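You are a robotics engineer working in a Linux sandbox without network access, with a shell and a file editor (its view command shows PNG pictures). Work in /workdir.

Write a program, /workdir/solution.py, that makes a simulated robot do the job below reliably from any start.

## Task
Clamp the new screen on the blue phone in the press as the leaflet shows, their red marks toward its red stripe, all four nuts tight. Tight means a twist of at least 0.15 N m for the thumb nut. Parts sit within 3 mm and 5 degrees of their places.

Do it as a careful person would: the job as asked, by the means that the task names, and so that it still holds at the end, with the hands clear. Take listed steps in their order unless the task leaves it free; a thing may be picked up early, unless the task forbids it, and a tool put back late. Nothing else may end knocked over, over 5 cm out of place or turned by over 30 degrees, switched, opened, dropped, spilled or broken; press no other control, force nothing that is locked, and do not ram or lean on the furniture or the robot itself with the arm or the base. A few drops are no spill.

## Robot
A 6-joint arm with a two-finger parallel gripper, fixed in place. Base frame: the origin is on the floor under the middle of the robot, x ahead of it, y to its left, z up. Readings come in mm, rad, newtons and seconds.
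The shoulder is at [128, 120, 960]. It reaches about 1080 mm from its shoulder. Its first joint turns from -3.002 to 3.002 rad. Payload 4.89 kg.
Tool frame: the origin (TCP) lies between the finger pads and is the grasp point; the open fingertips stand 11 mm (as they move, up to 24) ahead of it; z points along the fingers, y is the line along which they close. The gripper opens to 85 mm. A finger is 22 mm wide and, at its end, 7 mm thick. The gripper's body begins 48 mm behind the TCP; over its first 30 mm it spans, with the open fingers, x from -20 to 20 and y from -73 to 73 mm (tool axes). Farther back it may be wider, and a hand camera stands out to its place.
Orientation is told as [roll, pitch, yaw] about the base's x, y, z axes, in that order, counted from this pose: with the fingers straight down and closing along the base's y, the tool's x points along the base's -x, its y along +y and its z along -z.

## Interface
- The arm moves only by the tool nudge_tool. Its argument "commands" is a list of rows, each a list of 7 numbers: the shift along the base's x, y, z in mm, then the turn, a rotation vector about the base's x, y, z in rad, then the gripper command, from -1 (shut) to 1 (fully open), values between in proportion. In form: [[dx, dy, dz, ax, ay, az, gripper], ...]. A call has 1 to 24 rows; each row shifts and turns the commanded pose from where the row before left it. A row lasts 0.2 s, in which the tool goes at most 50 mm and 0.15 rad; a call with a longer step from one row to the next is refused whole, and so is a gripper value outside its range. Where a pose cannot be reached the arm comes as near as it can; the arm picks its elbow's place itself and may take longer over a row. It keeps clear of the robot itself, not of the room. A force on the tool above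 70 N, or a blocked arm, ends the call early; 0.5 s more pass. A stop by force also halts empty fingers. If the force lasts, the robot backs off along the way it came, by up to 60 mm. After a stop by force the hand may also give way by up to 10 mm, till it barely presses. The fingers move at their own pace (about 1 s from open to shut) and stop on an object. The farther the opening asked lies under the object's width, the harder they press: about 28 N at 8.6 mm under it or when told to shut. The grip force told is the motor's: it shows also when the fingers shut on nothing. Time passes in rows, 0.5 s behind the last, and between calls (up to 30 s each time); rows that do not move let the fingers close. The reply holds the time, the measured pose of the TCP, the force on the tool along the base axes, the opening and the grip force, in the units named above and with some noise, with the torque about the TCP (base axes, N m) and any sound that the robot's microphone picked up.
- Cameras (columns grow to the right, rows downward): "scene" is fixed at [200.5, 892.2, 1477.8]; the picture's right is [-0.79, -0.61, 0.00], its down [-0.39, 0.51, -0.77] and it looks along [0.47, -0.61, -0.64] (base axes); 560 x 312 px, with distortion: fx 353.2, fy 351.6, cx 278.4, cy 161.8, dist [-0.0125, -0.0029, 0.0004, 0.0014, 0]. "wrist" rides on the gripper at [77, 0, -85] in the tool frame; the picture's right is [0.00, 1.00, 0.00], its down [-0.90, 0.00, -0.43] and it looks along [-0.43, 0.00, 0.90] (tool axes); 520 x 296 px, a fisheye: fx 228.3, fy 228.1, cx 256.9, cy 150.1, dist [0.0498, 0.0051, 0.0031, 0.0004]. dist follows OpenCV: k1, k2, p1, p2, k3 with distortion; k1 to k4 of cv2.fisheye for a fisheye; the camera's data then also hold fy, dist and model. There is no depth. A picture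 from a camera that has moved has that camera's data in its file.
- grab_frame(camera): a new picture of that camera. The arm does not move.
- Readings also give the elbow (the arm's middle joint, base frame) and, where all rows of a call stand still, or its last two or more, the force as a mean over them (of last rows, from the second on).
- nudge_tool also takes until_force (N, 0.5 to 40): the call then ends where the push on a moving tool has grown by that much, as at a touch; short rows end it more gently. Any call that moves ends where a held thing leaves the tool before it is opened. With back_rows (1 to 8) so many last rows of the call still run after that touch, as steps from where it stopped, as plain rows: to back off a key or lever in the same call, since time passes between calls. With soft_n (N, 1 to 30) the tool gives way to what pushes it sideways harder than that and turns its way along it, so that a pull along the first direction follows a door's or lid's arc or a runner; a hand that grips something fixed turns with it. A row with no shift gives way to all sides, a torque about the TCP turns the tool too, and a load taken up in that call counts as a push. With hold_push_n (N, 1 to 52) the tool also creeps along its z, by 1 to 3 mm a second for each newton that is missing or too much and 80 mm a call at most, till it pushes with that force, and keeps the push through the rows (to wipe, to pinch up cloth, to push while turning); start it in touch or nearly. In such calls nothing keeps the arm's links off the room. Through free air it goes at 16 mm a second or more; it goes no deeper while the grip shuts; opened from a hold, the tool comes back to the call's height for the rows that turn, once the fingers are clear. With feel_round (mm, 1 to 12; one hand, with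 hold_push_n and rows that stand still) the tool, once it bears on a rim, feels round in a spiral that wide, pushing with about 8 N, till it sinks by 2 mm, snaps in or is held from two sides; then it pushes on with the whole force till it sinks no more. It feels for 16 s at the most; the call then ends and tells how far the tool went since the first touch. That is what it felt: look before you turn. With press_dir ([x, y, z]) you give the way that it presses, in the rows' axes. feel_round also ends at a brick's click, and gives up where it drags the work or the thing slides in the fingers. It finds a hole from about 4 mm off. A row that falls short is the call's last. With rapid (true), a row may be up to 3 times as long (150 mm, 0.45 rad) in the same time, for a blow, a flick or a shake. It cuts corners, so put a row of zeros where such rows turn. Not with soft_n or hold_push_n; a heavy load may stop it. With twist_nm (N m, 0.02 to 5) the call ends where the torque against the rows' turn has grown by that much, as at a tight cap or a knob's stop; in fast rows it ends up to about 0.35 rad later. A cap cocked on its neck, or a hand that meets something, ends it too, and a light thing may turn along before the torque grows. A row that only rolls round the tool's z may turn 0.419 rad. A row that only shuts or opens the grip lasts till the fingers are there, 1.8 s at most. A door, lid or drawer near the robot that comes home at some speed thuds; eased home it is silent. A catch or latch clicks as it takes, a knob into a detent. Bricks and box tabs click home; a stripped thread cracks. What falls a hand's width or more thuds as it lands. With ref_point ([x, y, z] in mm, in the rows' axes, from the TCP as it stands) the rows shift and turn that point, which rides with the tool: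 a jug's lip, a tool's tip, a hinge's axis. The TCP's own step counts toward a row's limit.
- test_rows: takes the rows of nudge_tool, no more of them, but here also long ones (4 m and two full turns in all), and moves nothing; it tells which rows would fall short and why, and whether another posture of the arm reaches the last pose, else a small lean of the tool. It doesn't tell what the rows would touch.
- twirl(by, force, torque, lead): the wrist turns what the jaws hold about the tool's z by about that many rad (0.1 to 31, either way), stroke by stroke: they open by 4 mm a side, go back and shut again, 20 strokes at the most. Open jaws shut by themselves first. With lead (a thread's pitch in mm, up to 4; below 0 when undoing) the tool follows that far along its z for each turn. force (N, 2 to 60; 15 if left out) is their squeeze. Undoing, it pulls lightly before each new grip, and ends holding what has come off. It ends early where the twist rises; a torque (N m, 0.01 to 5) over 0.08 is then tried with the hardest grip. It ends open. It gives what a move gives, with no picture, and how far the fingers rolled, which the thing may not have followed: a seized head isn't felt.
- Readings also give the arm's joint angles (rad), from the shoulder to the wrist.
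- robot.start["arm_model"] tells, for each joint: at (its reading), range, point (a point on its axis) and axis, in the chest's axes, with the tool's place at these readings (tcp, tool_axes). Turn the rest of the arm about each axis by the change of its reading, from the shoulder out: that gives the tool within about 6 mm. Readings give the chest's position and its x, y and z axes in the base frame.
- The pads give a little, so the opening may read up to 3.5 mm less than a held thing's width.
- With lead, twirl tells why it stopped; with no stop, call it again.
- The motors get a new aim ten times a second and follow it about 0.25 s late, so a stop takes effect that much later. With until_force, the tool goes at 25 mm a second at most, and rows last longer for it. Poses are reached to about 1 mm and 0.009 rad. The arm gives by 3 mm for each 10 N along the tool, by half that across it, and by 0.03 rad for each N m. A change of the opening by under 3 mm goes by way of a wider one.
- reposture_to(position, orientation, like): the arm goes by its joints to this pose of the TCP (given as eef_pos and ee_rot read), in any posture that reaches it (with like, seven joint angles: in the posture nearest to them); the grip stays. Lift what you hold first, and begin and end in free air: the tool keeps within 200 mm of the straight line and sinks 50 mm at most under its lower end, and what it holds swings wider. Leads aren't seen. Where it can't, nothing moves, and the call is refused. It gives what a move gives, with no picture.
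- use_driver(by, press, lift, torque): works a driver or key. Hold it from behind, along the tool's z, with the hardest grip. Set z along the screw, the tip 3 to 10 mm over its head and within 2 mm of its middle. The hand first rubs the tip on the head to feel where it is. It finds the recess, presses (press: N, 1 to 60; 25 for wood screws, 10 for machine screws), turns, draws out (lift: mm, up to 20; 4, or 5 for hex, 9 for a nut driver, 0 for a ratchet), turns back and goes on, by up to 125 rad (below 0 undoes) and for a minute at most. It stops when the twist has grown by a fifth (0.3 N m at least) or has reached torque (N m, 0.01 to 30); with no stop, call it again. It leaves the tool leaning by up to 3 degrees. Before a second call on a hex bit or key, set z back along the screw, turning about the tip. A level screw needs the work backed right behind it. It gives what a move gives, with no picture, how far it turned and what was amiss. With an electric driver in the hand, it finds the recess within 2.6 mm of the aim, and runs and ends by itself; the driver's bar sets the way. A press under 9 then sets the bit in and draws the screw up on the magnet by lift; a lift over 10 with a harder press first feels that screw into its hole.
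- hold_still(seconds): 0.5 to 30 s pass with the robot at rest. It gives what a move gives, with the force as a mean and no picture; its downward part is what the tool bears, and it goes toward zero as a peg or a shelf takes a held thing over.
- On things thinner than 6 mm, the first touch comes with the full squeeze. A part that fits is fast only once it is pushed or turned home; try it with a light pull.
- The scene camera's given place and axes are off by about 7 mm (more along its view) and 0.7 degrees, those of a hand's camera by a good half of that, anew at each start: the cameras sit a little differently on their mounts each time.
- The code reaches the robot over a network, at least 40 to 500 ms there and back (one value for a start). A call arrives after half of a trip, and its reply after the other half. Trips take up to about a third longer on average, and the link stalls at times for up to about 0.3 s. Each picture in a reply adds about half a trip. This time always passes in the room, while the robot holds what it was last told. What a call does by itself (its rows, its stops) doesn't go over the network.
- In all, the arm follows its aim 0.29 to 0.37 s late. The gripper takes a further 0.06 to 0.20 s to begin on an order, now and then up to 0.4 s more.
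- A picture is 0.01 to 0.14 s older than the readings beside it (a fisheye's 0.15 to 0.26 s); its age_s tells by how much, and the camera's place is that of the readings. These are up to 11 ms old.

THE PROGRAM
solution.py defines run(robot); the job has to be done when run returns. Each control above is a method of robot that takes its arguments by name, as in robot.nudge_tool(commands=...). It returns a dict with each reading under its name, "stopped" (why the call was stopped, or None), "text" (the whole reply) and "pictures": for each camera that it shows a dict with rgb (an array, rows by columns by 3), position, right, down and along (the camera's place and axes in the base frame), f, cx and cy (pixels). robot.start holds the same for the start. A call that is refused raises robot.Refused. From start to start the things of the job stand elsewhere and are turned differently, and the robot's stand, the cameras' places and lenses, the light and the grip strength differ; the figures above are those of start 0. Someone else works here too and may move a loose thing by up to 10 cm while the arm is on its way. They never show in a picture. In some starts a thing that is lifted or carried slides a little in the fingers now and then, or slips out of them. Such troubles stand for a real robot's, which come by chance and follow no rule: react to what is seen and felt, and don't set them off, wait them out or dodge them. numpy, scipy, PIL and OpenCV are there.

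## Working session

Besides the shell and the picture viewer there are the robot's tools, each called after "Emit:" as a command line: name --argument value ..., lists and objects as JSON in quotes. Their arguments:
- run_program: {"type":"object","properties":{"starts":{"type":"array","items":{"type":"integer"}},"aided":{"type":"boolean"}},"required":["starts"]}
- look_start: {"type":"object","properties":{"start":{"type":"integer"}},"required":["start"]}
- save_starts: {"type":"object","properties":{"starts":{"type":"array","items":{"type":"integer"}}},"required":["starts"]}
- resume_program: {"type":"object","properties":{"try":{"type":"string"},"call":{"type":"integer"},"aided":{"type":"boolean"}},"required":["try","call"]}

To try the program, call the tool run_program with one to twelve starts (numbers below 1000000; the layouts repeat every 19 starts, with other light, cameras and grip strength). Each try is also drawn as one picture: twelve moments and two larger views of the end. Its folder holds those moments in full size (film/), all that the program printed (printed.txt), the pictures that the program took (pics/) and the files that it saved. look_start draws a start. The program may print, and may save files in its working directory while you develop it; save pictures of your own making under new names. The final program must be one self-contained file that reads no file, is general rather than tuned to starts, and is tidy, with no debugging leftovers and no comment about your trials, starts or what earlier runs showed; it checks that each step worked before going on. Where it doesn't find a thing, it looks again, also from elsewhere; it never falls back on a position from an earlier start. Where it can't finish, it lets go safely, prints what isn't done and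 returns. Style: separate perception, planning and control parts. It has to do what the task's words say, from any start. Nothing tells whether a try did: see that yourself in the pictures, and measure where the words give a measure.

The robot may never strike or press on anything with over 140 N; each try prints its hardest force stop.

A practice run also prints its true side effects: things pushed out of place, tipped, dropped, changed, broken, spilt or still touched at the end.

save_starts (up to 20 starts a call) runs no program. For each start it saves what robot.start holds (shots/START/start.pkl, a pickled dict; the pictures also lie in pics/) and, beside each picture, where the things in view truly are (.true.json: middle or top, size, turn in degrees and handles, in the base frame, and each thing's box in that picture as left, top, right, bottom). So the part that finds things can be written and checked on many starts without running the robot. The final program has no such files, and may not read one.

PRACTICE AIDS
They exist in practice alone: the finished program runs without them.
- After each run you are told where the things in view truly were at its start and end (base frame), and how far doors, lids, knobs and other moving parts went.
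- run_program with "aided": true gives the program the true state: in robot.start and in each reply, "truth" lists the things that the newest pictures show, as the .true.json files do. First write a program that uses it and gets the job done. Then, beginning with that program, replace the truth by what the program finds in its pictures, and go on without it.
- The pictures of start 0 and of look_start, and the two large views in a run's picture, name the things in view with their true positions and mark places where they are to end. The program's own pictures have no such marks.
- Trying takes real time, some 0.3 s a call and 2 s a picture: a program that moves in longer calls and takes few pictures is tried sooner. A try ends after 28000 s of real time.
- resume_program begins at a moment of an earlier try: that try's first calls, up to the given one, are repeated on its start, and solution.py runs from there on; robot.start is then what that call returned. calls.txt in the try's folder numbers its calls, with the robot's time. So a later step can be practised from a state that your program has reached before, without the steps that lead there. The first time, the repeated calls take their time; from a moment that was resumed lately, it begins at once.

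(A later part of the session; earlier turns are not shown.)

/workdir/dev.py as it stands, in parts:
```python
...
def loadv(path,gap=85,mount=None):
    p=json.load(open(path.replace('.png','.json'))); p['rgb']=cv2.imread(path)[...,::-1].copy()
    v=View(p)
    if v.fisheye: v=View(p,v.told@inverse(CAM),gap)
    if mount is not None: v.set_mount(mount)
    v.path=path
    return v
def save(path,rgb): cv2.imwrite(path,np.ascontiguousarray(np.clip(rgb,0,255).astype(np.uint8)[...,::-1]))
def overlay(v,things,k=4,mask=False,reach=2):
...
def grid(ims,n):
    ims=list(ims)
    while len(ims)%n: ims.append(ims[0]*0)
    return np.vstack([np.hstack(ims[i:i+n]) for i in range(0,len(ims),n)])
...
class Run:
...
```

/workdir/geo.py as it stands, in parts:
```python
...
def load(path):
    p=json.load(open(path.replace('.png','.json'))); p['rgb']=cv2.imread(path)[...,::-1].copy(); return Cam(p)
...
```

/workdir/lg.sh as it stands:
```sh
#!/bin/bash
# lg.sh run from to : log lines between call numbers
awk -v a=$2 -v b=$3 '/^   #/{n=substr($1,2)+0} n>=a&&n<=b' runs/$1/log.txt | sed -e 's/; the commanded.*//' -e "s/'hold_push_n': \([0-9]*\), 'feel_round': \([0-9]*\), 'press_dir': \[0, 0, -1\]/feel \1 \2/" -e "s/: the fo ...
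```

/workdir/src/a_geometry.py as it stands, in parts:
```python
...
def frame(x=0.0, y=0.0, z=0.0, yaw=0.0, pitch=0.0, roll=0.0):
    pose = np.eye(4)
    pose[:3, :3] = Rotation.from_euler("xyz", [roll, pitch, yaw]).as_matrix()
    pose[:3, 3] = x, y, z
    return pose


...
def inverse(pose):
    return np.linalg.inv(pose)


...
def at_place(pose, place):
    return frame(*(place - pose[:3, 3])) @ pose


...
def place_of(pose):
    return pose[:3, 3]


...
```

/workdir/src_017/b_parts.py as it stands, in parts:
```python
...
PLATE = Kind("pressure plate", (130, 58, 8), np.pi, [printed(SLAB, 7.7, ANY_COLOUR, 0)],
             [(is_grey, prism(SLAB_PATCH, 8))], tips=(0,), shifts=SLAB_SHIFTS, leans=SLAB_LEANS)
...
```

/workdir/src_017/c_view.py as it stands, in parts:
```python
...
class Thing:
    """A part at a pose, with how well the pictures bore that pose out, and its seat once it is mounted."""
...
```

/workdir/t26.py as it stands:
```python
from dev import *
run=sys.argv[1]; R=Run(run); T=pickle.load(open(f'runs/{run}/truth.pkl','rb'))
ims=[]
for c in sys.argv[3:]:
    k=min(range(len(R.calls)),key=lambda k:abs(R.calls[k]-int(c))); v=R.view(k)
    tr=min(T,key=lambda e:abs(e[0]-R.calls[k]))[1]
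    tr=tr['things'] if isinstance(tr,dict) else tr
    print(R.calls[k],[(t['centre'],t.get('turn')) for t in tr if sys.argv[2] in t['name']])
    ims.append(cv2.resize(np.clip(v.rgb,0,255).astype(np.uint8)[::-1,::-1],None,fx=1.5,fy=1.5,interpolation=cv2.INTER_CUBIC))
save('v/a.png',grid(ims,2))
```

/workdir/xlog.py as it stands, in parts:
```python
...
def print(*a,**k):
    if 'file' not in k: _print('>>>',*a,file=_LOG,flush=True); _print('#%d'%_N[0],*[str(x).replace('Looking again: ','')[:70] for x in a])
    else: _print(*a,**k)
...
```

```bash
cd /workdir && cat src/a_geometry.py; cat xlog.py xdrop.py sm.sh
```

```text
"""Clamp the new screen on the blue phone in the screen press, as the leaflet shows.

Leaflet order: four corner stops, phone, screen, rubber pad, pressure plate,
two clamp bars, four washers, four thumb nuts.

Lengths are in mm and angles in rad. A pose is a 4x4 matrix in the base frame. A part's
frame has its origin in the middle of its underside. The hand frame has its origin at the
TCP, y along the closing line, z up the fingers and the camera on its -x side.
"""
import itertools
from contextlib import suppress
from dataclasses import dataclass, replace
from functools import cached_property, lru_cache

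import cv2
import numpy as np
from scipy.fft import fft2, ifft2
from scipy.ndimage import gaussian_filter1d
from scipy.optimize import linear_sum_assignment
from scipy.spatial.transform import Rotation

# ======================================================================================
# Geometry of the hand and of the parts
# ======================================================================================


def frame(x=0.0, y=0.0, z=0.0, yaw=0.0, pitch=0.0, roll=0.0):
    pose = np.eye(4)
    pose[:3, :3] = Rotation.from_euler("xyz", [roll, pitch, yaw]).as_matrix()
    pose[:3, 3] = x, y, z
    return pose


def twist(vector):
    """Pose from a shift and a rotation vector."""
    pose = np.eye(4)
    pose[:3, :3] = Rotation.from_rotvec(vector[3:]).as_matrix()
    pose[:3, 3] = vector[:3]
    return pose


def inverse(pose):
    return np.linalg.inv(pose)


def transform(pose, points):
    return np.asarray(points, float) @ pose[:3, :3].T + pose[:3, 3]


def raised(pose, height):
    return frame(z=height) @ pose


def at_height(pose, z):
    return raised(pose, z - pose[2, 3])


def at_place(pose, place):
    return frame(*(place - pose[:3, 3])) @ pose


def backed(hand, distance):
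    """A hand pose drawn back upward; a steeply rolled hand goes at right angles to its closing line."""
    across = hand[:3, 1] * (abs(hand[2, 1]) > 0.2)
    way = (0, 0, 1) - across * across[2]
    return frame(*distance * way / np.linalg.norm(way)) @ hand


def place_of(pose):
    return pose[:3, 3]


def yaw_of(pose):
    return np.arctan2(pose[1, 0], pose[0, 0])


def tilt_of(pose):
    return np.arccos(np.clip(pose[2, 2], -1, 1))


def turn_between(start, end):
    """Rotation vector, in base axes, that takes one pose's axes to the other's."""
    return Rotation.from_matrix(end[:3, :3] @ start[:3, :3].T).as_rotvec()


def apart(one, other):
    """Horizontal distance between two poses."""
    return np.linalg.norm(one[:2, 3] - other[:2, 3])


def wrap(angle, period=2 * np.pi):
    return (angle + period / 2) % period - period / 2


def rectangle(length, width, x=0.0, y=0.0, corner=0.0):
    """Outline of a rectangle, with rounded corners if a radius is given."""
    points = []
    for quarter, (sx, sy) in enumerate([(1, 1), (-1, 1), (-1, -1), (1, -1)]):
        for angle in (quarter + np.linspace(0, 1, 4 if corner else 1)) * np.pi / 2:
            points.append([x + sx * (length / 2 - corner) + corner * np.cos(angle),
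                           y + sy * (width / 2 - corner) + corner * np.sin(angle)])
    return np.array(points)


def circle(diameter, x=0.0, y=0.0, sides=24):
    angles = np.arange(sides) * 2 * np.pi / sides
    return np.c_[x + diameter / 2 * np.cos(angles), y + diameter / 2 * np.sin(angles)]


def prism(outline, *heights):
    """Corners of an outline repeated at the given heights."""
    return np.vstack([np.c_[outline, np.full(len(outline), float(z))] for z in heights])


def box(xs, ys, zs):
    return np.array(list(itertools.product(xs, ys, zs)), float)


def fill_in(corners, spacing):
    """Points on all the lines between a convex piece's corners."""
    return np.vstack([np.linspace(one, other, int(np.linalg.norm(other - one) / spacing) + 2)
                      for one, other in itertools.combinations(corners, 2)])


class Block:
    """A box that stands on a pose's origin."""

    def __init__(self, pose, size):
        self.half = np.array(size) / 2
        self.to_own = inverse(pose @ frame(z=self.half[2]))
        self.top = transform(pose, prism(rectangle(*size[:2]), 0, size[2]))[:, 2].max()

    def distances(self, points):
        outside = np.abs(transform(self.to_own, points)) - self.half
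        return np.linalg.norm(np.maximum(outside, 0), axis=-1) + np.minimum(outside.max(-1), 0)


def fingertip(gap):
    """How far the fingertips stand ahead of the TCP; they swing on 55 mm links."""
    return 24.1 - 55 + np.sqrt(55 ** 2 - ((gap - 14) / 2) ** 2)


def finger_solids(gap):
    """Convex pieces of both fingers in the hand frame: pad, knuckle and links."""
    end, half = -fingertip(gap), gap / 2
    knee = (63 + 0.1 * gap, 62 + 0.28 * gap)
    links = [(half + 2, end + 38), (half + 32, end + 44), knee, (35, 90), (13, 75), (13, 60)]
    one = [box((-11, 11), (half, half + 7), (end, end + 38)),
           box((-8, 8), (half + 7, half + 14), (end + 12, end + 38)),
           np.array([(x, y, z) for x in (-19, 19) for y, z in links], float)]
    return one + [solid * [1, -1, 1] for solid in one]


OPEN = 85.0
PALM = box((-32, 32), (-38, 38), (62, 75))
UPPER_HAND = [box((-115, -40), (-25, 25), (70, 125)), box((35, 62), (-20, 20), (80, 130)),
              prism(circle(84, sides=8), 75, 300)]


@dataclass
class Edge:
    """A convex piece whose outline shows in pictures, and the colour change to look for there.

    With a sign, the first mix of red, green and blue is higher (+1) or lower (-1) inside the
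    outline. With sign 0 any change in the mixes counts. A flat mark faces up (+1) or down (-1).
    """
    corners: np.ndarray
    mixes: tuple
    sign: int = 0
    facing: int = 0

    @property
    def solid(self):
        return not self.facing


def printed(outline, z, mixes, sign):
    return Edge(prism(outline, z), mixes, sign, facing=1)


def hole(outline, top, mixes):
    """Both mouths of a hole through a part."""
    return [printed(outline, top, mixes, -1), Edge(prism(outline, 0), mixes, -1, facing=-1)]


@dataclass(eq=False)
class Kind:
    """A kind of part, which looks the same after a turn by its period (0 if it is round).

    Each of its colours is a test with the points at which that holds. The fingers close across
    its width, with their tips at one of the given heights over its underside. They may be shifted
    along the part, and rolled about its length by some degrees. After a fall it may lie at a
    pitch and roll, in degrees, at which it rests on a level or leans on something.
    """
    name: str
    size: tuple
    period: float
    edges: list
    colours: list
    tips: tuple = ()
    shifts: tuple = (0,)
    rolls: tuple = (0,)
    rests: tuple = ((0, 0),)
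    leans: tuple = ()

    @cached_property
    def body(self):
        """The corners of its solid pieces."""
        return np.vstack([edge.corners for edge in self.edges if edge.solid]
                         or [prism(rectangle(*self.size[:2]), 0, self.size[2])])

    def laid(self, pose):
        """The pose moved so that the part's middle is over the origin and its lowest point at height 0."""
        x, y, _ = transform(pose, (0, 0, self.size[2] / 2))
        return frame(-x, -y, -transform(pose, self.body)[:, 2].min()) @ pose

    def lying(self, angles):
        return self.laid(frame(0, 0, 0, 0, *np.radians(angles))) if any(angles) else np.eye(4)


@dataclass(eq=False)
class Seat:
    """Where a part belongs in the press's frame, and how far above that it meets its guides and comes to rest."""
    kind: Kind
    pose: np.ndarray
    entry: float
    rest: float = 0.0


def is_orange(rgb):
    red, green, blue = np.moveaxis(rgb, -1, 0)
    return (red > 1.3 * green) & (red > 1.8 * blue)


def is_yellow(rgb):
    red, green, blue = np.moveaxis(rgb, -1, 0)
    return (green - blue > 0.35 * green + 10) & (green > 0.68 * red) & (red > 0.85 * green)


def is_brass(rgb):
    red, green, blue = np.moveaxis(rgb, -1, 0)
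    return (blue < 0.7 * green) & (green > 0.54 * red) & (red > 0.85 * green)


def is_teal(rgb):
    red, green, blue = np.moveaxis(rgb, -1, 0)
    return (green - red > 0.2 * green + 5) & (blue - red > 0.2 * blue + 5)


def is_blue(rgb):
    return rgb[..., 2] > 1.1 * rgb[..., 0]


def is_grey(rgb):
    return rgb.min(-1) > 0.55 * rgb.max(-1)




# ---- development logging ----
import time as _time
np.set_printoptions(suppress=True,linewidth=200,precision=2)
_LOG=open('log.txt','w')
_N=[0,0]
def L(*a): print(*a,file=_LOG,flush=True)
def _e(p): return np.degrees(Rotation.from_matrix(p[:3,:3]).as_euler('xyz'))
def _show(t): return '%s %s rpy %s sup %.2f seen %.2f'%(t.kind.name,place_of(t.pose),_e(t.pose),t.support,t.share_seen)
class _Spy:
    def __init__(s,r): s.r=r; s.start=r.start; s.Refused=r.Refused
    def __getattr__(s,n):
        f=getattr(s.r,n)
        def g(**k):
            l=f(**k); _N[0]+=1
            if l.get('t',0)>7000: raise SystemExit('time cap')
            if n=='grab_frame': L('   #%d pic %s'%(_N[0],k['camera'])); return l
            if n=='hold_still': return l
            o={a:b for a,b in k.items() if a!='commands'}
            L('   #%d %s%s'%(_N[0],n[:5],len(k.get('commands',''))),o or '','t',l['t'],l['eef_pos'],np.degrees(l['ee_rot']),'F',l.get('mean force',l['ft_force']),l['ft_torque'],'gap',l['finger_gap'],l['finger_force'],('STOP '+l['stopped'][:130]) if l['stopped'] else '',
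              {a:b for a,b in l.items() if not a.startswith('stopped') and a not in ('t','eef_pos','ee_rot','ft_force','mean force','ft_torque','finger_gap','finger_force','text','joint angles','elbow','chest position','chest axes','pictures','truth',"joints allow a turn about the tool's z of")} or '')
            return l
        return g
def _wrap(obj,name,before=None,after=None):
    f=obj[name] if isinstance(obj,dict) else getattr(obj,name)
    def g(*a,**k):
        if before: before(*a,**k)
        r=f(*a,**k)
        if after: after(r,*a,**k)
        return r
    if isinstance(obj,dict): obj[name]=g
    else: setattr(obj,name,g)
_G=globals(); _T={}
def _stock(r,sc,views):
    _T['sc']=sc
    L('STOCK press',place_of(sc.press),_e(sc.press),'leaflet',place_of(sc.leaflet),_e(sc.leaflet))
    for t in sc.things: L('  ',_show(t),'SEATED' if t.seat else '')
_wrap(Scene,'find_laid_out',after=_stock)
_wrap(Scene,'fallen',after=lambda r,sc,s,v,p,m:sc.lacks(s) and L('FALLEN',m,' | '.join(_show(t)[:-10]+'r'*t.resting for t in r[:3])))
_wrap(Planner,'dragging',after=lambda r,p,t:L('DRAG',r and (place_of(r[0]),_e(r[0]),place_of(r[1])-place_of(r[0]))))
_wrap(_G,'calibrate',after=lambda r,v,l:L('MOUNT',repr(r.round(5).tolist()),[_show(t) for t in l]))
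_wrap(_G,'track',after=lambda r,t,v:L('VERIFY' if t.seat else 'TRACK',*((_show(r),'moved',place_of(r.pose)-place_of(t.pose),'%.1f'%np.degrees(wrap(yaw_of(r.pose)-yaw_of(t.pose)))) if r else ('FAILED',_show(t)))))
_wrap(_G,'find_in_hand',after=lambda r,k,v,ih:L('INHAND',_show(r),'d',place_of(r.pose)-place_of(ih),_e(r.pose@inverse(ih))))
_wrap(Planner,'next_move',after=lambda r,p,s:L('PLAN',r and (_show(r[0]),'grasp',place_of(r[1].hand),_e(r[0].pose@r[1].hand),'w',r[1].width,'cost %.0f'%r[1].cost,'seat',r[2] and place_of(r[2].pose))))
_wrap(Planner,'putting_aside',after=lambda r,*a:L('ASIDE',r is not None and (place_of(r),_e(r),'left %.0f'%np.degrees(tilt_of(r@a[1].pose)))))
_wrap(Arm,'settle',before=lambda a,t,**k:L('SETTLE',place_of(t),_e(t)))
_wrap(Job,'insert',after=lambda r,j,s:L('INSERT',r,s.kind.name,j.held and 'miss %s %s'%(place_of(inverse(j.scene.press@s.pose)@j.arm.pose@j.held.pose),_e(inverse(j.scene.press@s.pose)@j.arm.pose@j.held.pose))))
_print=print
def print(*a,**k):
    if 'file' not in k: _print('>>>',*a,file=_LOG,flush=True); _print('#%d'%_N[0],*[str(x).replace('Looking again: ','')[:70] for x in a])
    else: _print(*a,**k)
_run=run
def run(robot):
    t=_time.process_time()
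    try: _run(_Spy(robot))
    except SystemExit as e: print(e)
    L('CPU',_time.process_time()-t)


# ---- development: let go of parts on the way ----
import pickle as _pickle
_RNG=np.random.default_rng()
_PROFILES=[{'corner stop':2,'clamp bar':3,'thumb nut':1},{'blue phone':2,'new screen':2,'rubber pad':1,'pressure plate':2},{'washer':4,'thumb nut':3},{'new screen':1,'pressure plate':1,'clamp bar':2,'washer':2}]
_D={'rows':None,'truth':[],'job':None,'left':dict(_PROFILES[_RNG.integers(len(_PROFILES))])}
_next=Planner.next_move
def _next2(p,seats):
    r=_next(p,seats); _D['rescue']=bool(r) and r[2] is None; return r
Planner.next_move=_next2
_pick=Job.pick
def _pick2(job,thing,grasp):
    _D['job']=job; _D['rows']=None
    r=_pick(job,thing,grasp)
    if not _D['rescue'] and _D['left'].get(thing.kind.name,0)>0 and _RNG.random()<0.8: _D['rows']=int(_RNG.integers(0,13))
    return r
Job.pick=_pick2
class _Drop:
    def __init__(s,r): s.r=r; s.start=r.start; s.Refused=r.Refused
    def __getattr__(s,n): return getattr(s.r,n)
    def grab_frame(s,**k):
        l=s.r.grab_frame(**k)
        if 'truth' in l: _D['truth'].append((_N[0]+1,l['truth'])); _pickle.dump(_D['truth'],open('truth.pkl','wb'))
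        return l
    def nudge_tool(s,commands,**k):
        job=_D['job']
        if job and job.held and _D['rows'] is not None:
            if k or any(abs(r[0])+abs(r[1])+abs(r[2])<1e-9 for r in commands): _D['rows']=None
            elif _D['rows']<len(commands) or (len(commands)<3 and commands[0][2]<0):
                i=min(_D['rows'],len(commands)-1); _D['rows']=None; g=commands[0][6]; _D['left'][job.held.kind.name]-=1
                wide=2*(job.held_width+10)/OPEN-1
                L('DROP',job.held.kind.name,'at',place_of(job.arm.aim@job.held.pose)+np.sum([r[:3] for r in commands[:i+1]],0)-place_of(job.scene.press))
                _print('#%d'%_N[0],'DROP',job.held.kind.name)
                s.r.nudge_tool(commands=[r[:6]+[wide if j>=i else g] for j,r in enumerate(commands)])
                return s.r.nudge_tool(commands=[[0]*6+[g]])
            else: _D['rows']-=len(commands)
        return s.r.nudge_tool(commands=commands,**k)
_fill=Job.fill
def _fill2(job,seats):
    try: _fill(job,seats)
    except Setback as e:
        print('GIVEUP',e)
        raise
Job.fill=_fill2
SPARE_TRIES=12
FIRST_TURN=7.0
Job.tighten=lambda j:None
_run2=run
def run(robot):
    _run2(_Drop(robot))
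#!/bin/bash
# sm.sh run from to : compact log
./lg.sh $1 $2 $3 330 | grep -v "pic wrist\|^ [a-z ]* \[.*sup " | sed -e "s/{'until_force': \([0-9]\)}/touch\1/" -e 's/ F \[\([^]]*\)\] \[[^]]*\]/ F[\1]/' -e 's/stopped in row//' -e 's/, / /g' -e 's/\[ /[/g' -e 's/nudge/n/' -e 's/-0\. /0 /g' -e 's/ 0\. / 0 /g' | cut -c1-${4:-170}
```

```bash
cd /workdir && export OMP_NUM_THREADS=1 OPENBLAS_NUM_THREADS=1 && sed -i "s/t.get('turn')/t.get('yaw'),t.get('tilt')/" t26.py && ./sm.sh 019_start84 296 345 200; python3 t26.py 019_start84 plate 303 318 327 340
```

```text
 #296 n1 t 441.8 [810.2 304.7 792.3] [0.11 -6.59 -0.17] F[-0.4 0.0 -0.1] gap 57.5 38.0 
 #297 n1 t 442.8 [810.2 304.5 791.9] [0. -6.47 0.4 ] F[0.2 0.7 -1.4] gap 57.5 38.1 
 #298 n8 touch4 t 444.7 [810.7 304.1 785.4] [-0.06 -6.3 0.29] F[1.0 0.3 0.5] gap 57.5 38.0 STOP  7 FORCE
 #299 n4 touch6 t 446.4 [810.9 304.2 781.9] [0. -6.3 0.29] F[0.3 0.4 -0.2] gap 57.5 37.6 STOP  4 FORCE
INSERT True rubber pad miss [0.74 0.14 1.42] [0.03 0.2 0.09]
 #300 n1 t 447.7 [810.9 304.3 781.9] [0. -6.3 0.29] F[0.18 0.17 0.08] gap 66.5 0.1 
 #301 n4 t 449.3 [810.0 304.0 802.6] [0. -6.3 0.29] F[0.4 -0.5 0.2] gap 66.5 0.0 
 #302 n2 t 450.4 [809.7 303.8 826.8] [0. -6.3 0.29] F[-1.0 0.2 0.1] gap 66.5 0.0 
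VERIFY rubber pad [818.77 303.88 761.41] rpy [0. 0 0.15] sup 0.96 seen 1.00 moved [1.26 -0.22 0 ] 0.2
PLAN ('pressure plate [888.39 534.86 751.41] rpy [0. 0 -0.1] sup 0.92 seen 1.00' 'grasp' ([-8.24 0  22.33]) ([0  -25.  -0.1]) 'w' 58 'cost 25' 'seat' ([0. 0 15.]))
 #305 n7 t 454.2 [879.8 533.9 817.1] [0. -24.98 -0.11] F[-0.8 0.0 -0.6] gap 66.5 0.1 
TRACK pressure plate [888.78 535.28 751.41] rpy [0. 0 -0.03] sup 1.00 seen 1.00 moved [0.39 0.42 0 ] 0.1
 #308 n1 t 456.5 [880.2 534.1 800.8] [0.11 -25.1 -0.11] F[0.4 0.6 -0.1] gap 66.5 0.1 
 #309 n4 touch6 t 458.1 [879.2 535.7 781.4] [0.11 -25.1 -0.11] F[-0.7 0.1 0.4] gap 66.5 0.0 
SETTLE [880.53 535.29 780.74] [0. -25. -0.03]
 #310 n1 t 459.1 [879.4 535.5 780.9] [0.11 -25.1 -0.11] F[-0.27 0.11 -0.23] gap 66.5 0.1 
 #311 n1 t 460.0 [880.6 535.1 780.8] [0.11 -25.1 -0.11] F[0.3 0.3 -0.1] gap 66.5 0.0 
 #312 n4 touch4 t 461.6 [880.4 535.3 774.2] [0.11 -25.1 -0.11] F[0.3 -0.5 -0.6] gap 66.5 0.1 
 #313 n1 t 463.3 [880.3 535.4 774.5] [0.17 -25.21 -0.11] F[-0.24 0.34 0.17] gap 57.7 37.5 
 #314 n3 {'until_force': 20} t 464.7 [879.8 536.0 789.1] [0.11 -25.1 -0.11] F[0.6 -0.5 -1.2] gap 57.7 37.9 
 #315 n13 t 468.5 [808.9 302.8 831.8] [0.17 -25.1 -0.11] F[-0.6 -0.9 -2.0] gap 57.7 38.3 
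 #316 n2 t 469.6 [808.8 303.2 807.4] [0.11 -25.1 -0.11] F[1.1 -0.5 -1.1] gap 57.7 38.5 
INHAND pressure plate [-7.99 0 -24.03] rpy [0 26.11 -0.16] sup 0.83 seen 0.81 d [-6.02 0 0.48] [0 1.11 -0.16]
SETTLE [814.11 304.12 798.5 ] [-0.08 -26.11 0.15]
 #319 n2 t 472.5 [814.6 303.5 799.5] [-0.17 -26.18 0.11] F[-0.3 0.6 -1.8] gap 57.7 38.4 
 #320 n1 t 473.4 [813.6 302.7 797.9] [-0.17 -26.18 0.11] F[0.1 0.4 -1.6] gap 57.7 38.2 
 #321 n1 t 474.4 [813.9 304.4 798.4] [-0.17 -26.18 0.11] F[0.4 0.0 -1.8] gap 57.7 38.1 
 #322 n5 touch4 t 476.0 [814.2 304.7 794.0] [-0.11 -26.41 0 ] F[-0.5 -0.1 0.2] gap 57.7 37.9 STOP  5 FORCE
INSERT True pressure plate miss [0.22 0.55 2.52] [-0.03 -0.31 -0.17]
 #323 n1 t 477.8 [814.2 304.7 794.1] [-0.11 -26.41 0 ] F[0.04 -0.06 -0.02] gap 66.6 0.0 
 #324 n4 t 479.4 [813.8 305.4 813.4] [-0.11 -26.41 0 ] F[0.4 0.7 0.1] gap 66.6 0.0 
 #325 n2 t 480.5 [814.5 305.9 838.4] [-0.11 -26.41 0 ] F[0.1 0.4 -0.2] gap 66.6 0.0 
VERIFY pressure plate [815.65 303.84 766.41] rpy [0. 0 0.15] sup 0.73 seen 1.00 moved [-1.86 -0.25 0 ] 0.2
PLAN ('clamp bar [886.32 135.18 739.41] rpy [0. 0 83.79] sup 1.00 seen 1.00' 'grasp' ([0.  0  24.02]) ([0.  0  83.79]) 'w' 20 'cost 0' 'seat' ([-30. 0 23.]))
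 #328 n17 t 488.3 [886.4 135.2 808.7] [0.17 0.4 83.88] F[0.5 -0.2 -0.5] gap 28.2 0.0 
TRACK clamp bar [886.05 135.62 739.41] rpy [0. 0 83.69] sup 0.98 seen 1.00 moved [-0.27 0.44 0 ] -0.1
 #331 n1 t 490.6 [885.9 136.2 791.4] [0.17 0.52 83.88] F[0.4 -0.5 -1.4] gap 28.2 0.1 
 #332 n4 touch6 t 492.2 [884.8 135.6 770.2] [0.17 0.52 83.88] F[0.3 1.1 0.3] gap 28.2 0.1 
SETTLE [886.05 135.62 770.43] [0. 0 83.69]
 #333 n1 t 493.1 [884.8 135.6 770.3] [0.17 0.52 83.88] F[0.23 0.11 0.04] gap 28.2 0.0 
 #334 n1 t 494.1 [886.3 135.2 770.5] [0. -0.11 83.88] F[-0.5 -1.3 0.4] gap 28.2 0.1 
 #335 n4 touch4 t 495.9 [885.8 135.9 763.8] [0.11 -0.23 83.88] F[0.2 -0.2 0.4] gap 28.2 0.0 STOP  4 FORCE
 #336 n1 t 497.2 [885.9 135.9 764.3] [0.11 -0.23 83.88] F[0.06 -0.08 0.95] gap 20.1 37.7 
 #337 n3 {'until_force': 20} t 498.6 [885.8 135.4 779.0] [0.11 -0.23 83.88] F[-0.2 0.3 -0.8] gap 20.1 37.7 
 #338 n11 t 501.9 [788.6 302.9 837.7] [-0.17 0.29 89.73] F[0.4 1.1 -0.8] gap 20.1 38.1 
 #339 n1 t 502.9 [788.5 302.6 832.2] [-0.11 0.23 89.73] F[0.0 0.4 -1.2] gap 20.1 38.5 
INHAND clamp bar [-0.11 0 -23.52] rpy [0 1.02 -0.09] sup 0.94 seen 0.70 d [-0.11 0 1.36] [0 1.02 -0.09]
SETTLE [787.52 303.81 819.93] [0 -1.02 90.06]
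 #342 n3 t 505.6 [788.5 303.0 819.6] [-0.29 -0.92 89.67] F[0.5 -0.8 -1.1] gap 20.1 37.8 
 #343 n1 t 506.5 [787.8 304.3 820.4] [0.11 -0.63 90.18] F[-0.4 -0.3 0.7] gap 20.1 37.6 
 #344 n1 t 507.5 [787.9 303.9 820.1] [0. -1.32 90.18] F[0.0 1.0 -0.4] gap 20.1 37.6 
 #345 n13 touch4 t 510.7 [787.2 304.3 801.0] [-0.06 -1.32 90.18] F[0.1 0.2 0.9] gap 20.1 37.6 STOP  13 FORCE
INSERT True clamp bar miss [0.61 0.29 3.07] [-0.06 -0.3 0.12]
304 [([889.0, 536.0, 756.0], -90.0, 0)]
318 [([818.0, 303.0, 786.0], -90.0, 2)]
327 [([823.0, 305.0, 773.0], -90.0, 2)]
341 [([823.0, 305.0, 773.0], -90.0, 2)]
```

View /workdir/v/a.png

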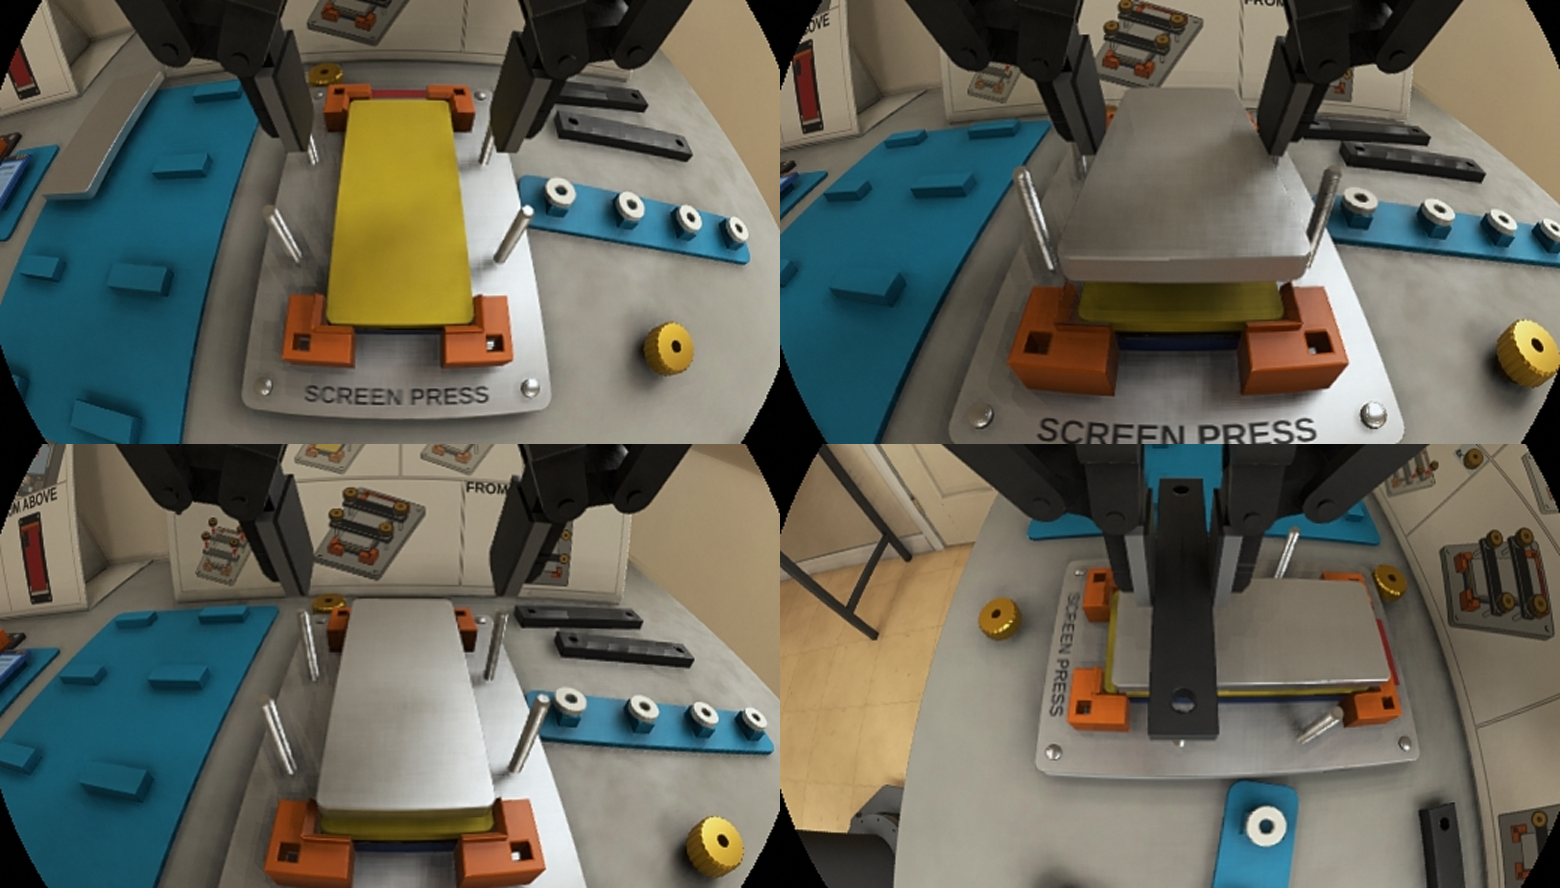

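```bash
cd /workdir && cat dev.py | sed -n 1,200p; grep -h "INHAND pressure" runs/01[4-9]_*/log.txt | sed -e 's/.*sup/sup/' | sort | head -70
```

```text
import glob,json,sys
exec(''.join(open(f).read() for f in sorted(glob.glob('/workdir/src/[a-z]_*.py'))))
np.set_printoptions(suppress=True,linewidth=170,precision=2)
CAM=np.eye(4); CAM[:3,:3]=Rotation.from_matrix(np.array([[0,1,0],[.9035,0,.4287],[.4287,0,-.9035]]).T).as_matrix(); CAM[:3,3]=[-77.3,-.5,84.9]
def loadv(path,gap=85,mount=None):
    p=json.load(open(path.replace('.png','.json'))); p['rgb']=cv2.imread(path)[...,::-1].copy()
    v=View(p)
    if v.fisheye: v=View(p,v.told@inverse(CAM),gap)
    if mount is not None: v.set_mount(mount)
    v.path=path
    return v
def save(path,rgb): cv2.imwrite(path,np.ascontiguousarray(np.clip(rgb,0,255).astype(np.uint8)[...,::-1]))
def overlay(v,things,k=4,mask=False,reach=2):
    im=cv2.resize(np.clip(v.rgb,0,255).astype(np.uint8),None,fx=k,fy=k,interpolation=cv2.INTER_CUBIC)
    if mask:
        cs,_=cv2.findContours(cv2.resize(v.clear,None,fx=k,fy=k,interpolation=cv2.INTER_NEAREST),cv2.RETR_LIST,cv2.CHAIN_APPROX_NONE); cv2.drawContours(im,cs,-1,(255,0,255),1)
    for t in things:
        m=match_edges(v,t.kind,t.pose,reach)
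        if m is None: continue
        e=m.errors(t.pose)
        for p,ee,s in zip(v.project(transform(t.pose,m.points)),e,m.strength):
            q=(p+.5)*k-.5; cv2.circle(im,(int(q[0]*16),int(q[1]*16)),int(16*max(.7,k/4)),(0,255,0) if abs(ee)<1 and s>WEAKEST_EDGE else (255,0,0),-1,cv2.LINE_AA,4)
    return im
def crop(v,things,P,r=40,k=5,out=None,**kw):
    im=overlay(v,things,k,**kw); u,w=(v.project(np.array(P,float))+.5)*k
    im=cv2.getRectSubPix(im,(2*r*k,2*r*k),(round(u)+.5,round(w)+.5))[::-1,::-1]
    return im if out is None else cv2.resize(im,(out,out),interpolation=cv2.INTER_AREA)
def grid(ims,n):
    ims=list(ims)
    while len(ims)%n: ims.append(ims[0]*0)
    return np.vstack([np.hstack(ims[i:i+n]) for i in range(0,len(ims),n)])
def show(t): return '%s %s yaw %.2f sup %.2f seen %.2f'%(t.kind.name,place_of(t.pose),np.degrees(yaw_of(t.pose)),t.support,t.share_seen)
def pics(run): return sorted(glob.glob(f'/workdir/runs/{run}/pics/*wrist.png'),key=lambda f:int(f.split('/')[-1].split('_')[0]))
def survey_run(s): return pics(('009' if s<29 else '010')+f'_start{s}')
def truth(s):
    T=[]
    for f in sorted(glob.glob(f'/workdir/shots/{s%19}/pics/*.true.json')):
        for t in json.load(open(f))['things']:
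            if not any(u['name']==t['name'] and u['centre']==t['centre'] for u in T): T.append(t)
    return T
import pickle
KINDS={k.name:k for k in (PRESS,PHONE,SCREEN,PAD,PLATE,BAR,WASHER,STOP,NUT)}
KINDS.update({'yellow rubber pad':PAD,'nylon washer':WASHER})
def calibrated(s):
    m,th=pickle.load(open(f'/workdir/v/cal{s}.pkl','rb'))
    return [loadv(f,mount=m) for f in survey_run(s)[1:]],[Thing(KINDS[n],p) for n,p in th]
def mosaic(V,g):
    tot,w=0,1e-9
    for v in V:
        rgb,seen=top_view(v,g); d=place_of(v.pose)-g; k=seen*np.abs(d[...,2])**3/(d**2).sum(-1)**2
        tot=tot+rgb*k[...,None]; w=w+k
    return tot/w[...,None]
import re
class Run:
    "log lines with the pictures they came from"
    def __init__(s,run):
        s.lines=open(f'/workdir/runs/{run}/log.txt').read().split('\n'); s.files=pics(run)[1:]; s.ev=[]; k=-1; gap=85; n=0
        s.mount=np.array(eval(re.search(r'MOUNT (\[.*?\])','\n'.join(s.lines)).group(1))); s.gaps=[]; s.calls=[]
        for l in s.lines:
            if m:=re.match(r'   #(\d+)',l): n=int(m.group(1))
            if m:=re.search(r'gap ([\d.]+)',l): gap=float(m.group(1))
            if 'pic wrist' in l: k+=1; s.gaps.append(gap); s.calls.append(n)
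            if m:=re.match(r'(TRACK|INHAND|VERIFY) (FAILED )?([a-z ]+) \[(.*?)\] rpy \[(.*?)\] sup ([\d.]+)',l):
                p=np.array(m.group(4).split(),float); e=np.radians(np.array(m.group(5).split(),float))
                s.ev.append((m.group(1),m.group(3),k,frame(*p,e[2],e[1],e[0]),float(m.group(6))))
            if m:=re.match(r'STOCK press \[(.*?)\] \[(.*?)\] leaflet \[(.*?)\] \[(.*?)\]',l):
                s.press=frame(*np.array(m.group(1).split(),float),np.radians(float(m.group(2).split()[2]))); s.leaflet=frame(*np.array(m.group(3).split(),float),np.radians(float(m.group(4).split()[2])))
    def view(s,k): return loadv(s.files[k],s.gaps[k],s.mount)
    def views(s,a,b): return [s.view(k) for k,n in enumerate(s.calls) if a<=n<=b]
    def events(s,what,name):
        for w,nm,k,p,sup in s.ev:
            if w==what and nm==name:
                v=s.view(k); yield v,Thing(KINDS[nm],v.hand@p if w=='INHAND' else p,sup)
sup 0.78 seen 0.83 d [ 0.51  0.   -0.22] [ 0.   -0.49 -0.24]
sup 0.82 seen 0.83 d [-1.75  0.    0.48] [-0.    0.   -0.02]
sup 0.83 seen 0.81 d [-6.02  0.    0.48] [-0.    1.11 -0.16]
sup 0.83 seen 0.84 d [-0.28 -0.    0.31] [0.01 1.62 0.54]
sup 0.86 seen 0.83 d [-0.04  0.   -1.23] [0.   0.44 0.3 ]
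sup 0.88 seen 0.81 d [0.   0.   0.31] [ 0.   -0.13 -0.04]
sup 0.88 seen 0.84 d [ 0.86  0.   -0.96] [0.   0.86 0.04]
sup 0.89 seen 0.81 d [0.04 0.   0.09] [-0.   -0.16  0.34]
sup 0.89 seen 0.82 d [0.24 0.   0.26] [-0.   -0.44  0.24]
sup 0.89 seen 0.84 d [ 2.8   0.   -0.37] [-0.   -0.17  0.16]
sup 0.89 seen 0.84 d [-0.26  0.    0.13] [ 0.   -0.82 -0.12]
sup 0.90 seen 0.84 d [-1.5   0.   -0.22] [-0.    0.01  0.08]
sup 0.90 seen 0.84 d [-5.2   0.   -3.25] [-0.    1.92 -0.16]
sup 0.91 seen 0.65 d [ 0.1   0.   -0.19] [ 0.   -0.32 -0.17]
sup 0.91 seen 0.81 d [ 0.11  0.   -0.22] [-0.   -0.43  0.37]
sup 0.91 seen 0.82 d [-2.53  0.    1.57] [ 0.   -0.24 -0.02]
sup 0.91 seen 0.83 d [-0.16  0.    0.29] [-0.   -1.42  0.03]
sup 0.92 seen 0.66 d [0.23 0.   0.17] [-0.    0.12 -0.72]
sup 0.92 seen 0.83 d [-0.57  0.    0.13] [ 0.   -0.25 -0.  ]
sup 0.92 seen 0.84 d [ 0.33  0.   -0.67] [-0.   -1.2   0.05]
sup 0.93 seen 0.80 d [-3.56  0.    0.53] [-0.    0.18 -0.16]
sup 0.93 seen 0.83 d [-1.26  0.    0.46] [-0.    0.11 -0.18]
sup 0.93 seen 0.84 d [ 0.76  0.   -0.44] [ 0.   -0.19 -0.12]
sup 0.93 seen 0.84 d [ 1.65  0.   -0.79] [-0.    0.74 -0.02]
sup 0.93 seen 0.84 d [-0.95  0.    0.67] [0.   0.1  0.16]
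sup 0.94 seen 0.80 d [ 4.16  0.   -1.53] [0.   0.3  0.36]
sup 0.94 seen 0.83 d [-0.4  -0.    0.73] [-0.    0.17 -0.09]
sup 0.95 seen 0.64 d [-0.02  0.    0.01] [-0.   -0.11  0.07]
sup 0.95 seen 0.83 d [-0.83  0.    0.02] [-0.   -0.47  0.06]
sup 0.95 seen 0.83 d [0.1  0.   0.05] [-0.   -0.12  0.01]
sup 0.95 seen 0.84 d [ 0.06  0.   -0.18] [-0.   -0.55  0.38]
sup 0.96 seen 0.83 d [-0.12 -0.    0.31] [ 0.   -0.41 -0.06]
sup 0.96 seen 0.83 d [-0.36  0.   -0.14] [ 0.   -0.51 -0.07]
sup 0.96 seen 0.84 d [ 0.95  0.   -0.45] [-0.   -0.05  0.7 ]
sup 0.97 seen 0.85 d [ 0.12 -0.   -0.14] [ 0.   -0.25 -0.17]
sup 0.97 seen 0.85 d [ 0.36  0.   -0.61] [ 0.   -0.32 -0.11]
sup 0.99 seen 0.84 d [-0.24  0.    0.36] [ 0.   -0.48 -0.09]
sup 0.99 seen 0.84 d [1.27 0.   0.12] [ 0.   -0.09 -0.09]
sup 1.00 seen 0.83 d [-0.58  0.    0.38] [-0.   -0.33  0.12]
```

```bash
cd /workdir && grep "VERIFY pressure\|VERIFY FAILED pres" runs/01[4-9]_*/log.txt | sed -e 's/\/log.txt.*sup/ sup/' -e 's/runs.//' | sort -k3 | head -24;  grep "INSERT .* pressure" runs/01[4-9]_*/log.txt | sed -e 's/\/log.txt:INSERT//' -e 's/runs.//' -e 's/pressure plate miss//' | cut -c1-60
```

```text
017_start69 sup 0.64 seen 1.00 moved [0.48 1.04 0.  ] 0.1
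015_start57 sup 0.66 seen 1.00 moved [-0.87 -0.47  0.  ] -0.2
014_start47 sup 0.69 seen 1.00 moved [-1.11 -1.    0.  ] 0.1
019_start84 sup 0.73 seen 1.00 moved [-1.86 -0.25  0.  ] 0.2
014_start49 sup 0.78 seen 1.00 moved [-1.5  -1.71  0.  ] -0.4
014_start46 sup 0.79 seen 1.00 moved [ 2.81 -0.36  0.  ] -0.1
014_start44 sup 0.81 seen 1.00 moved [-0.78  0.02  0.  ] -0.3
015_start59 sup 0.83 seen 1.00 moved [-2.06 -0.07  0.  ] 0.1
017_start71 sup 0.87 seen 1.00 moved [ 3.48 -0.66  0.  ] -0.1
019_start76 sup 0.90 seen 1.00 moved [ 0.51 -0.21  0.  ] -0.3
017_start62 sup 0.91 seen 1.00 moved [-0.77 -0.36  0.  ] -0.2
014_start42 sup 0.95 seen 1.00 moved [0.79 0.92 0.  ] -0.1
014_start52 sup 0.97 seen 1.00 moved [ 0.28 -0.33  0.  ] 0.0
014_start41 sup 0.97 seen 1.00 moved [ 1.26 -1.69  0.  ] -0.1
014_start43 sup 0.97 seen 1.00 moved [ 2.55 -0.23  0.  ] -0.3
014_start50 sup 0.97 seen 1.00 moved [-0.46 -1.04  0.  ] -0.1
017_start65 sup 0.97 seen 1.00 moved [-0.58 -0.93  0.  ] 0.0
017_start72 sup 0.97 seen 1.00 moved [0.89 0.42 0.  ] -0.0
014_start51 sup 0.97 seen 1.00 moved [0.97 0.35 0.  ] 0.2
015_start58 sup 0.97 seen 1.00 moved [1.35 0.19 0.  ] -0.6
019_start75 sup 0.98 seen 1.00 moved [ 0.92 -0.39  0.  ] -0.3
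019_start81 sup 0.98 seen 1.00 moved [0.85 0.35 0.  ] -0.1
014_start45 sup 0.99 seen 1.00 moved [ 0.2  -0.35  0.  ] 0.2
017_start71 sup 0.99 seen 1.00 moved [ 0.29 -0.52  0.  ] 0.1
014_start41 True  [ 1.34 -2.81  0.76] [  -0.43    0.21 -179.
014_start42 True  [-0.02  0.28  0.28] [ -0.29   0.23 179.89]
014_start43 True  [ 0.76  0.14 -0.01] [ 0.09  0.12 -0.2 ]
014_start44 False  [ 74.78 231.35   0.66] [0.05 0.12 0.31]
014_start44 True  [ 0.45 -0.41  0.79] [  0.05   0.08 179.68]
014_start45 True  [ 0.91  0.06 -0.13] [-0.11  0.04  0.27]
014_start46 True  [ 0.   -0.21  0.51] [ 0.11 -0.05 -0.02]
014_start47 True  [0.92 0.01 0.32] [  0.19   0.03 179.97]
014_start49 True  [-1.74 -3.14  0.97] [ 0.29  0.57 -0.59]
014_start50 True  [-0.32 -1.14  1.21] [-0.17  0.15 -0.24]
014_start51 True  [0.19 0.05 2.39] [ 0.28 -0.16  0.17]
014_start52 True  [-0.15  0.57  0.3 ] [ -0.28  -0.04 179.84]
015_start57 True  [-0.5   0.25 -3.83] [ -0.29   0.11 179.93]
015_start58 True  [ 1.67 -0.37  0.09] [-0.39 -0.22 -0.34]
015_start59 True  [-0.21 -0.2  -2.49] [-0.23  0.12  0.06]
015_start60 True  [-0.59 -0.45 -1.84] [   0.06    0.04 -179.
017_start61 True  [0.65 0.49 0.74] [  -0.11    0.31 -179.98]
017_start62 True  [ 0.35 -0.74  1.2 ] [-0.26  0.11 -0.2 ]
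017_start63 False  [ 71.8  231.32   0.75] [-0.05 -0.23 -0.35
017_start63 True  [ 0.46 -0.06  2.1 ] [ 0.   -0.21  0.04]
017_start64 True  [-0.29  0.13  0.21] [-0.06 -0.21  0.13]
017_start65 True  [1.   0.1  1.39] [ -0.11  -0.03 179.99]
017_start67 True  [-0.19  0.77  0.97] [  0.17  -0.01 179.88]
017_start68 True  [0.83 0.23 0.5 ] [ 0.11 -0.06  0.02]
017_start69 True  [0.91 0.29 2.33] [-0.   -0.19 -0.03]
017_start70 True  [0.26 0.79 1.85] [ 0.07  0.27 -0.02]
017_start71 True  [-0.13  0.15  2.03] [  0.1   -0.01 179.76]
017_start71 True  [0.41 0.23 0.81] [-0.    0.12 -0.17]
017_start72 True  [0.86 0.96 0.21] [  -0.02    0.35 -179.96]
019_start73 True  [0.54 0.43 1.15] [-0.27 -0.16  0.1 ]
019_start74 True  [ 0.49 -1.3   0.86] [ 0.11 -0.25 -0.01]
019_start75 True  [ 0.5  -0.24  0.71] [  0.19   0.05 179.72]
019_start76 True  [ 0.56 -0.03  0.22] [ -0.05   0.35 179.86]
019_start77 True  [ 0.06 -0.03  0.45] [-0.19 -0.23  0.05]
019_start78 True  [0.89 0.31 0.24] [-0.03 -0.28 -0.26]
019_start79 True  [0.6 0.5 0.9] [-0.17 -0.22 -0.05]
019_start80 True  [-0.35  0.16  0.32] [  0.     0.47 179.75]
019_start81 True  [-0.17 -0.04  1.75] [ 0.    0.07 -0.1 ]
019_start83 True  [-0.63  0.52  0.49] [ 0.11  0.08 -0.09]
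019_start84 True  [0.22 0.55 2.52] [-0.03 -0.31 -0.17]
```

```bash
cd /workdir && export OMP_NUM_THREADS=1 OPENBLAS_NUM_THREADS=1 && cat > t27.py <<'E'
from dev import *
import os
out=[]
for run in sorted(d for d in os.listdir('runs') if d[:3] in ('014','015','017','019')):
    try: R=Run(run)
    except Exception as e: continue
    pitch=None
    for i,(w,nm,k,p,sup) in enumerate(R.ev):
        if w in('INHAND','VERIFY'):
            l=[l for l in R.lines if l.startswith(w)]
            out.append((run,w,nm,k,p,sup,R.calls[k],R.files[k],R.gaps[k],R.mount,R.press))
    # the prior of each in-hand fit
    pri=[]
    for l in R.lines:
        if m:=re.match(r'INHAND .* d \[(.*?)\] \[(.*?)\]',l): pri.append((np.array(m.group(1).split(),float),np.radians(np.array(m.group(2).split(),float))))
    j=0
    for n,o in enumerate(out):
        if o[0]==run and o[1]=='INHAND':
            d,e=pri[j]; j+=1
            prior=inverse(frame(0,0,0,e[2],e[1],e[0]))@o[4]; prior=at_place(prior,place_of(o[4])-d)
            out[n]=o+(prior,)
pickle.dump(out,open('v/ev.pkl','wb')); print(len(out))
E
python3 t27.py; cat > t28.py <<'E'
from dev import *
E=pickle.load(open('v/ev.pkl','rb'))
ims=[]
for o in E:
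    if o[1]=='INHAND' and o[2]=='pressure plate':
        d=place_of(o[4])-place_of(o[11])
        if abs(d[0])>2.4:
            v=loadv(o[7],o[8],o[9]); print(o[0],o[6],d,o[5])
            t=Thing(PLATE,v.hand@o[11])
            im=overlay(v,[t],2)[::-1,::-1][:520,200:840]
            ims.append(im)
save('v/a.png',grid(ims,3))
E
python3 t28.py
```

```text
1426
014_start46 249 [-2.53  0.    1.57] 0.91
014_start47 258 [-3.56  0.    0.53] 0.93
017_start62 269 [ 2.8   0.   -0.37] 0.89
017_start65 411 [ 4.16  0.   -1.53] 0.94
017_start71 299 [-5.2   0.   -3.25] 0.9
019_start84 318 [-6.02  0.    0.48] 0.83
```

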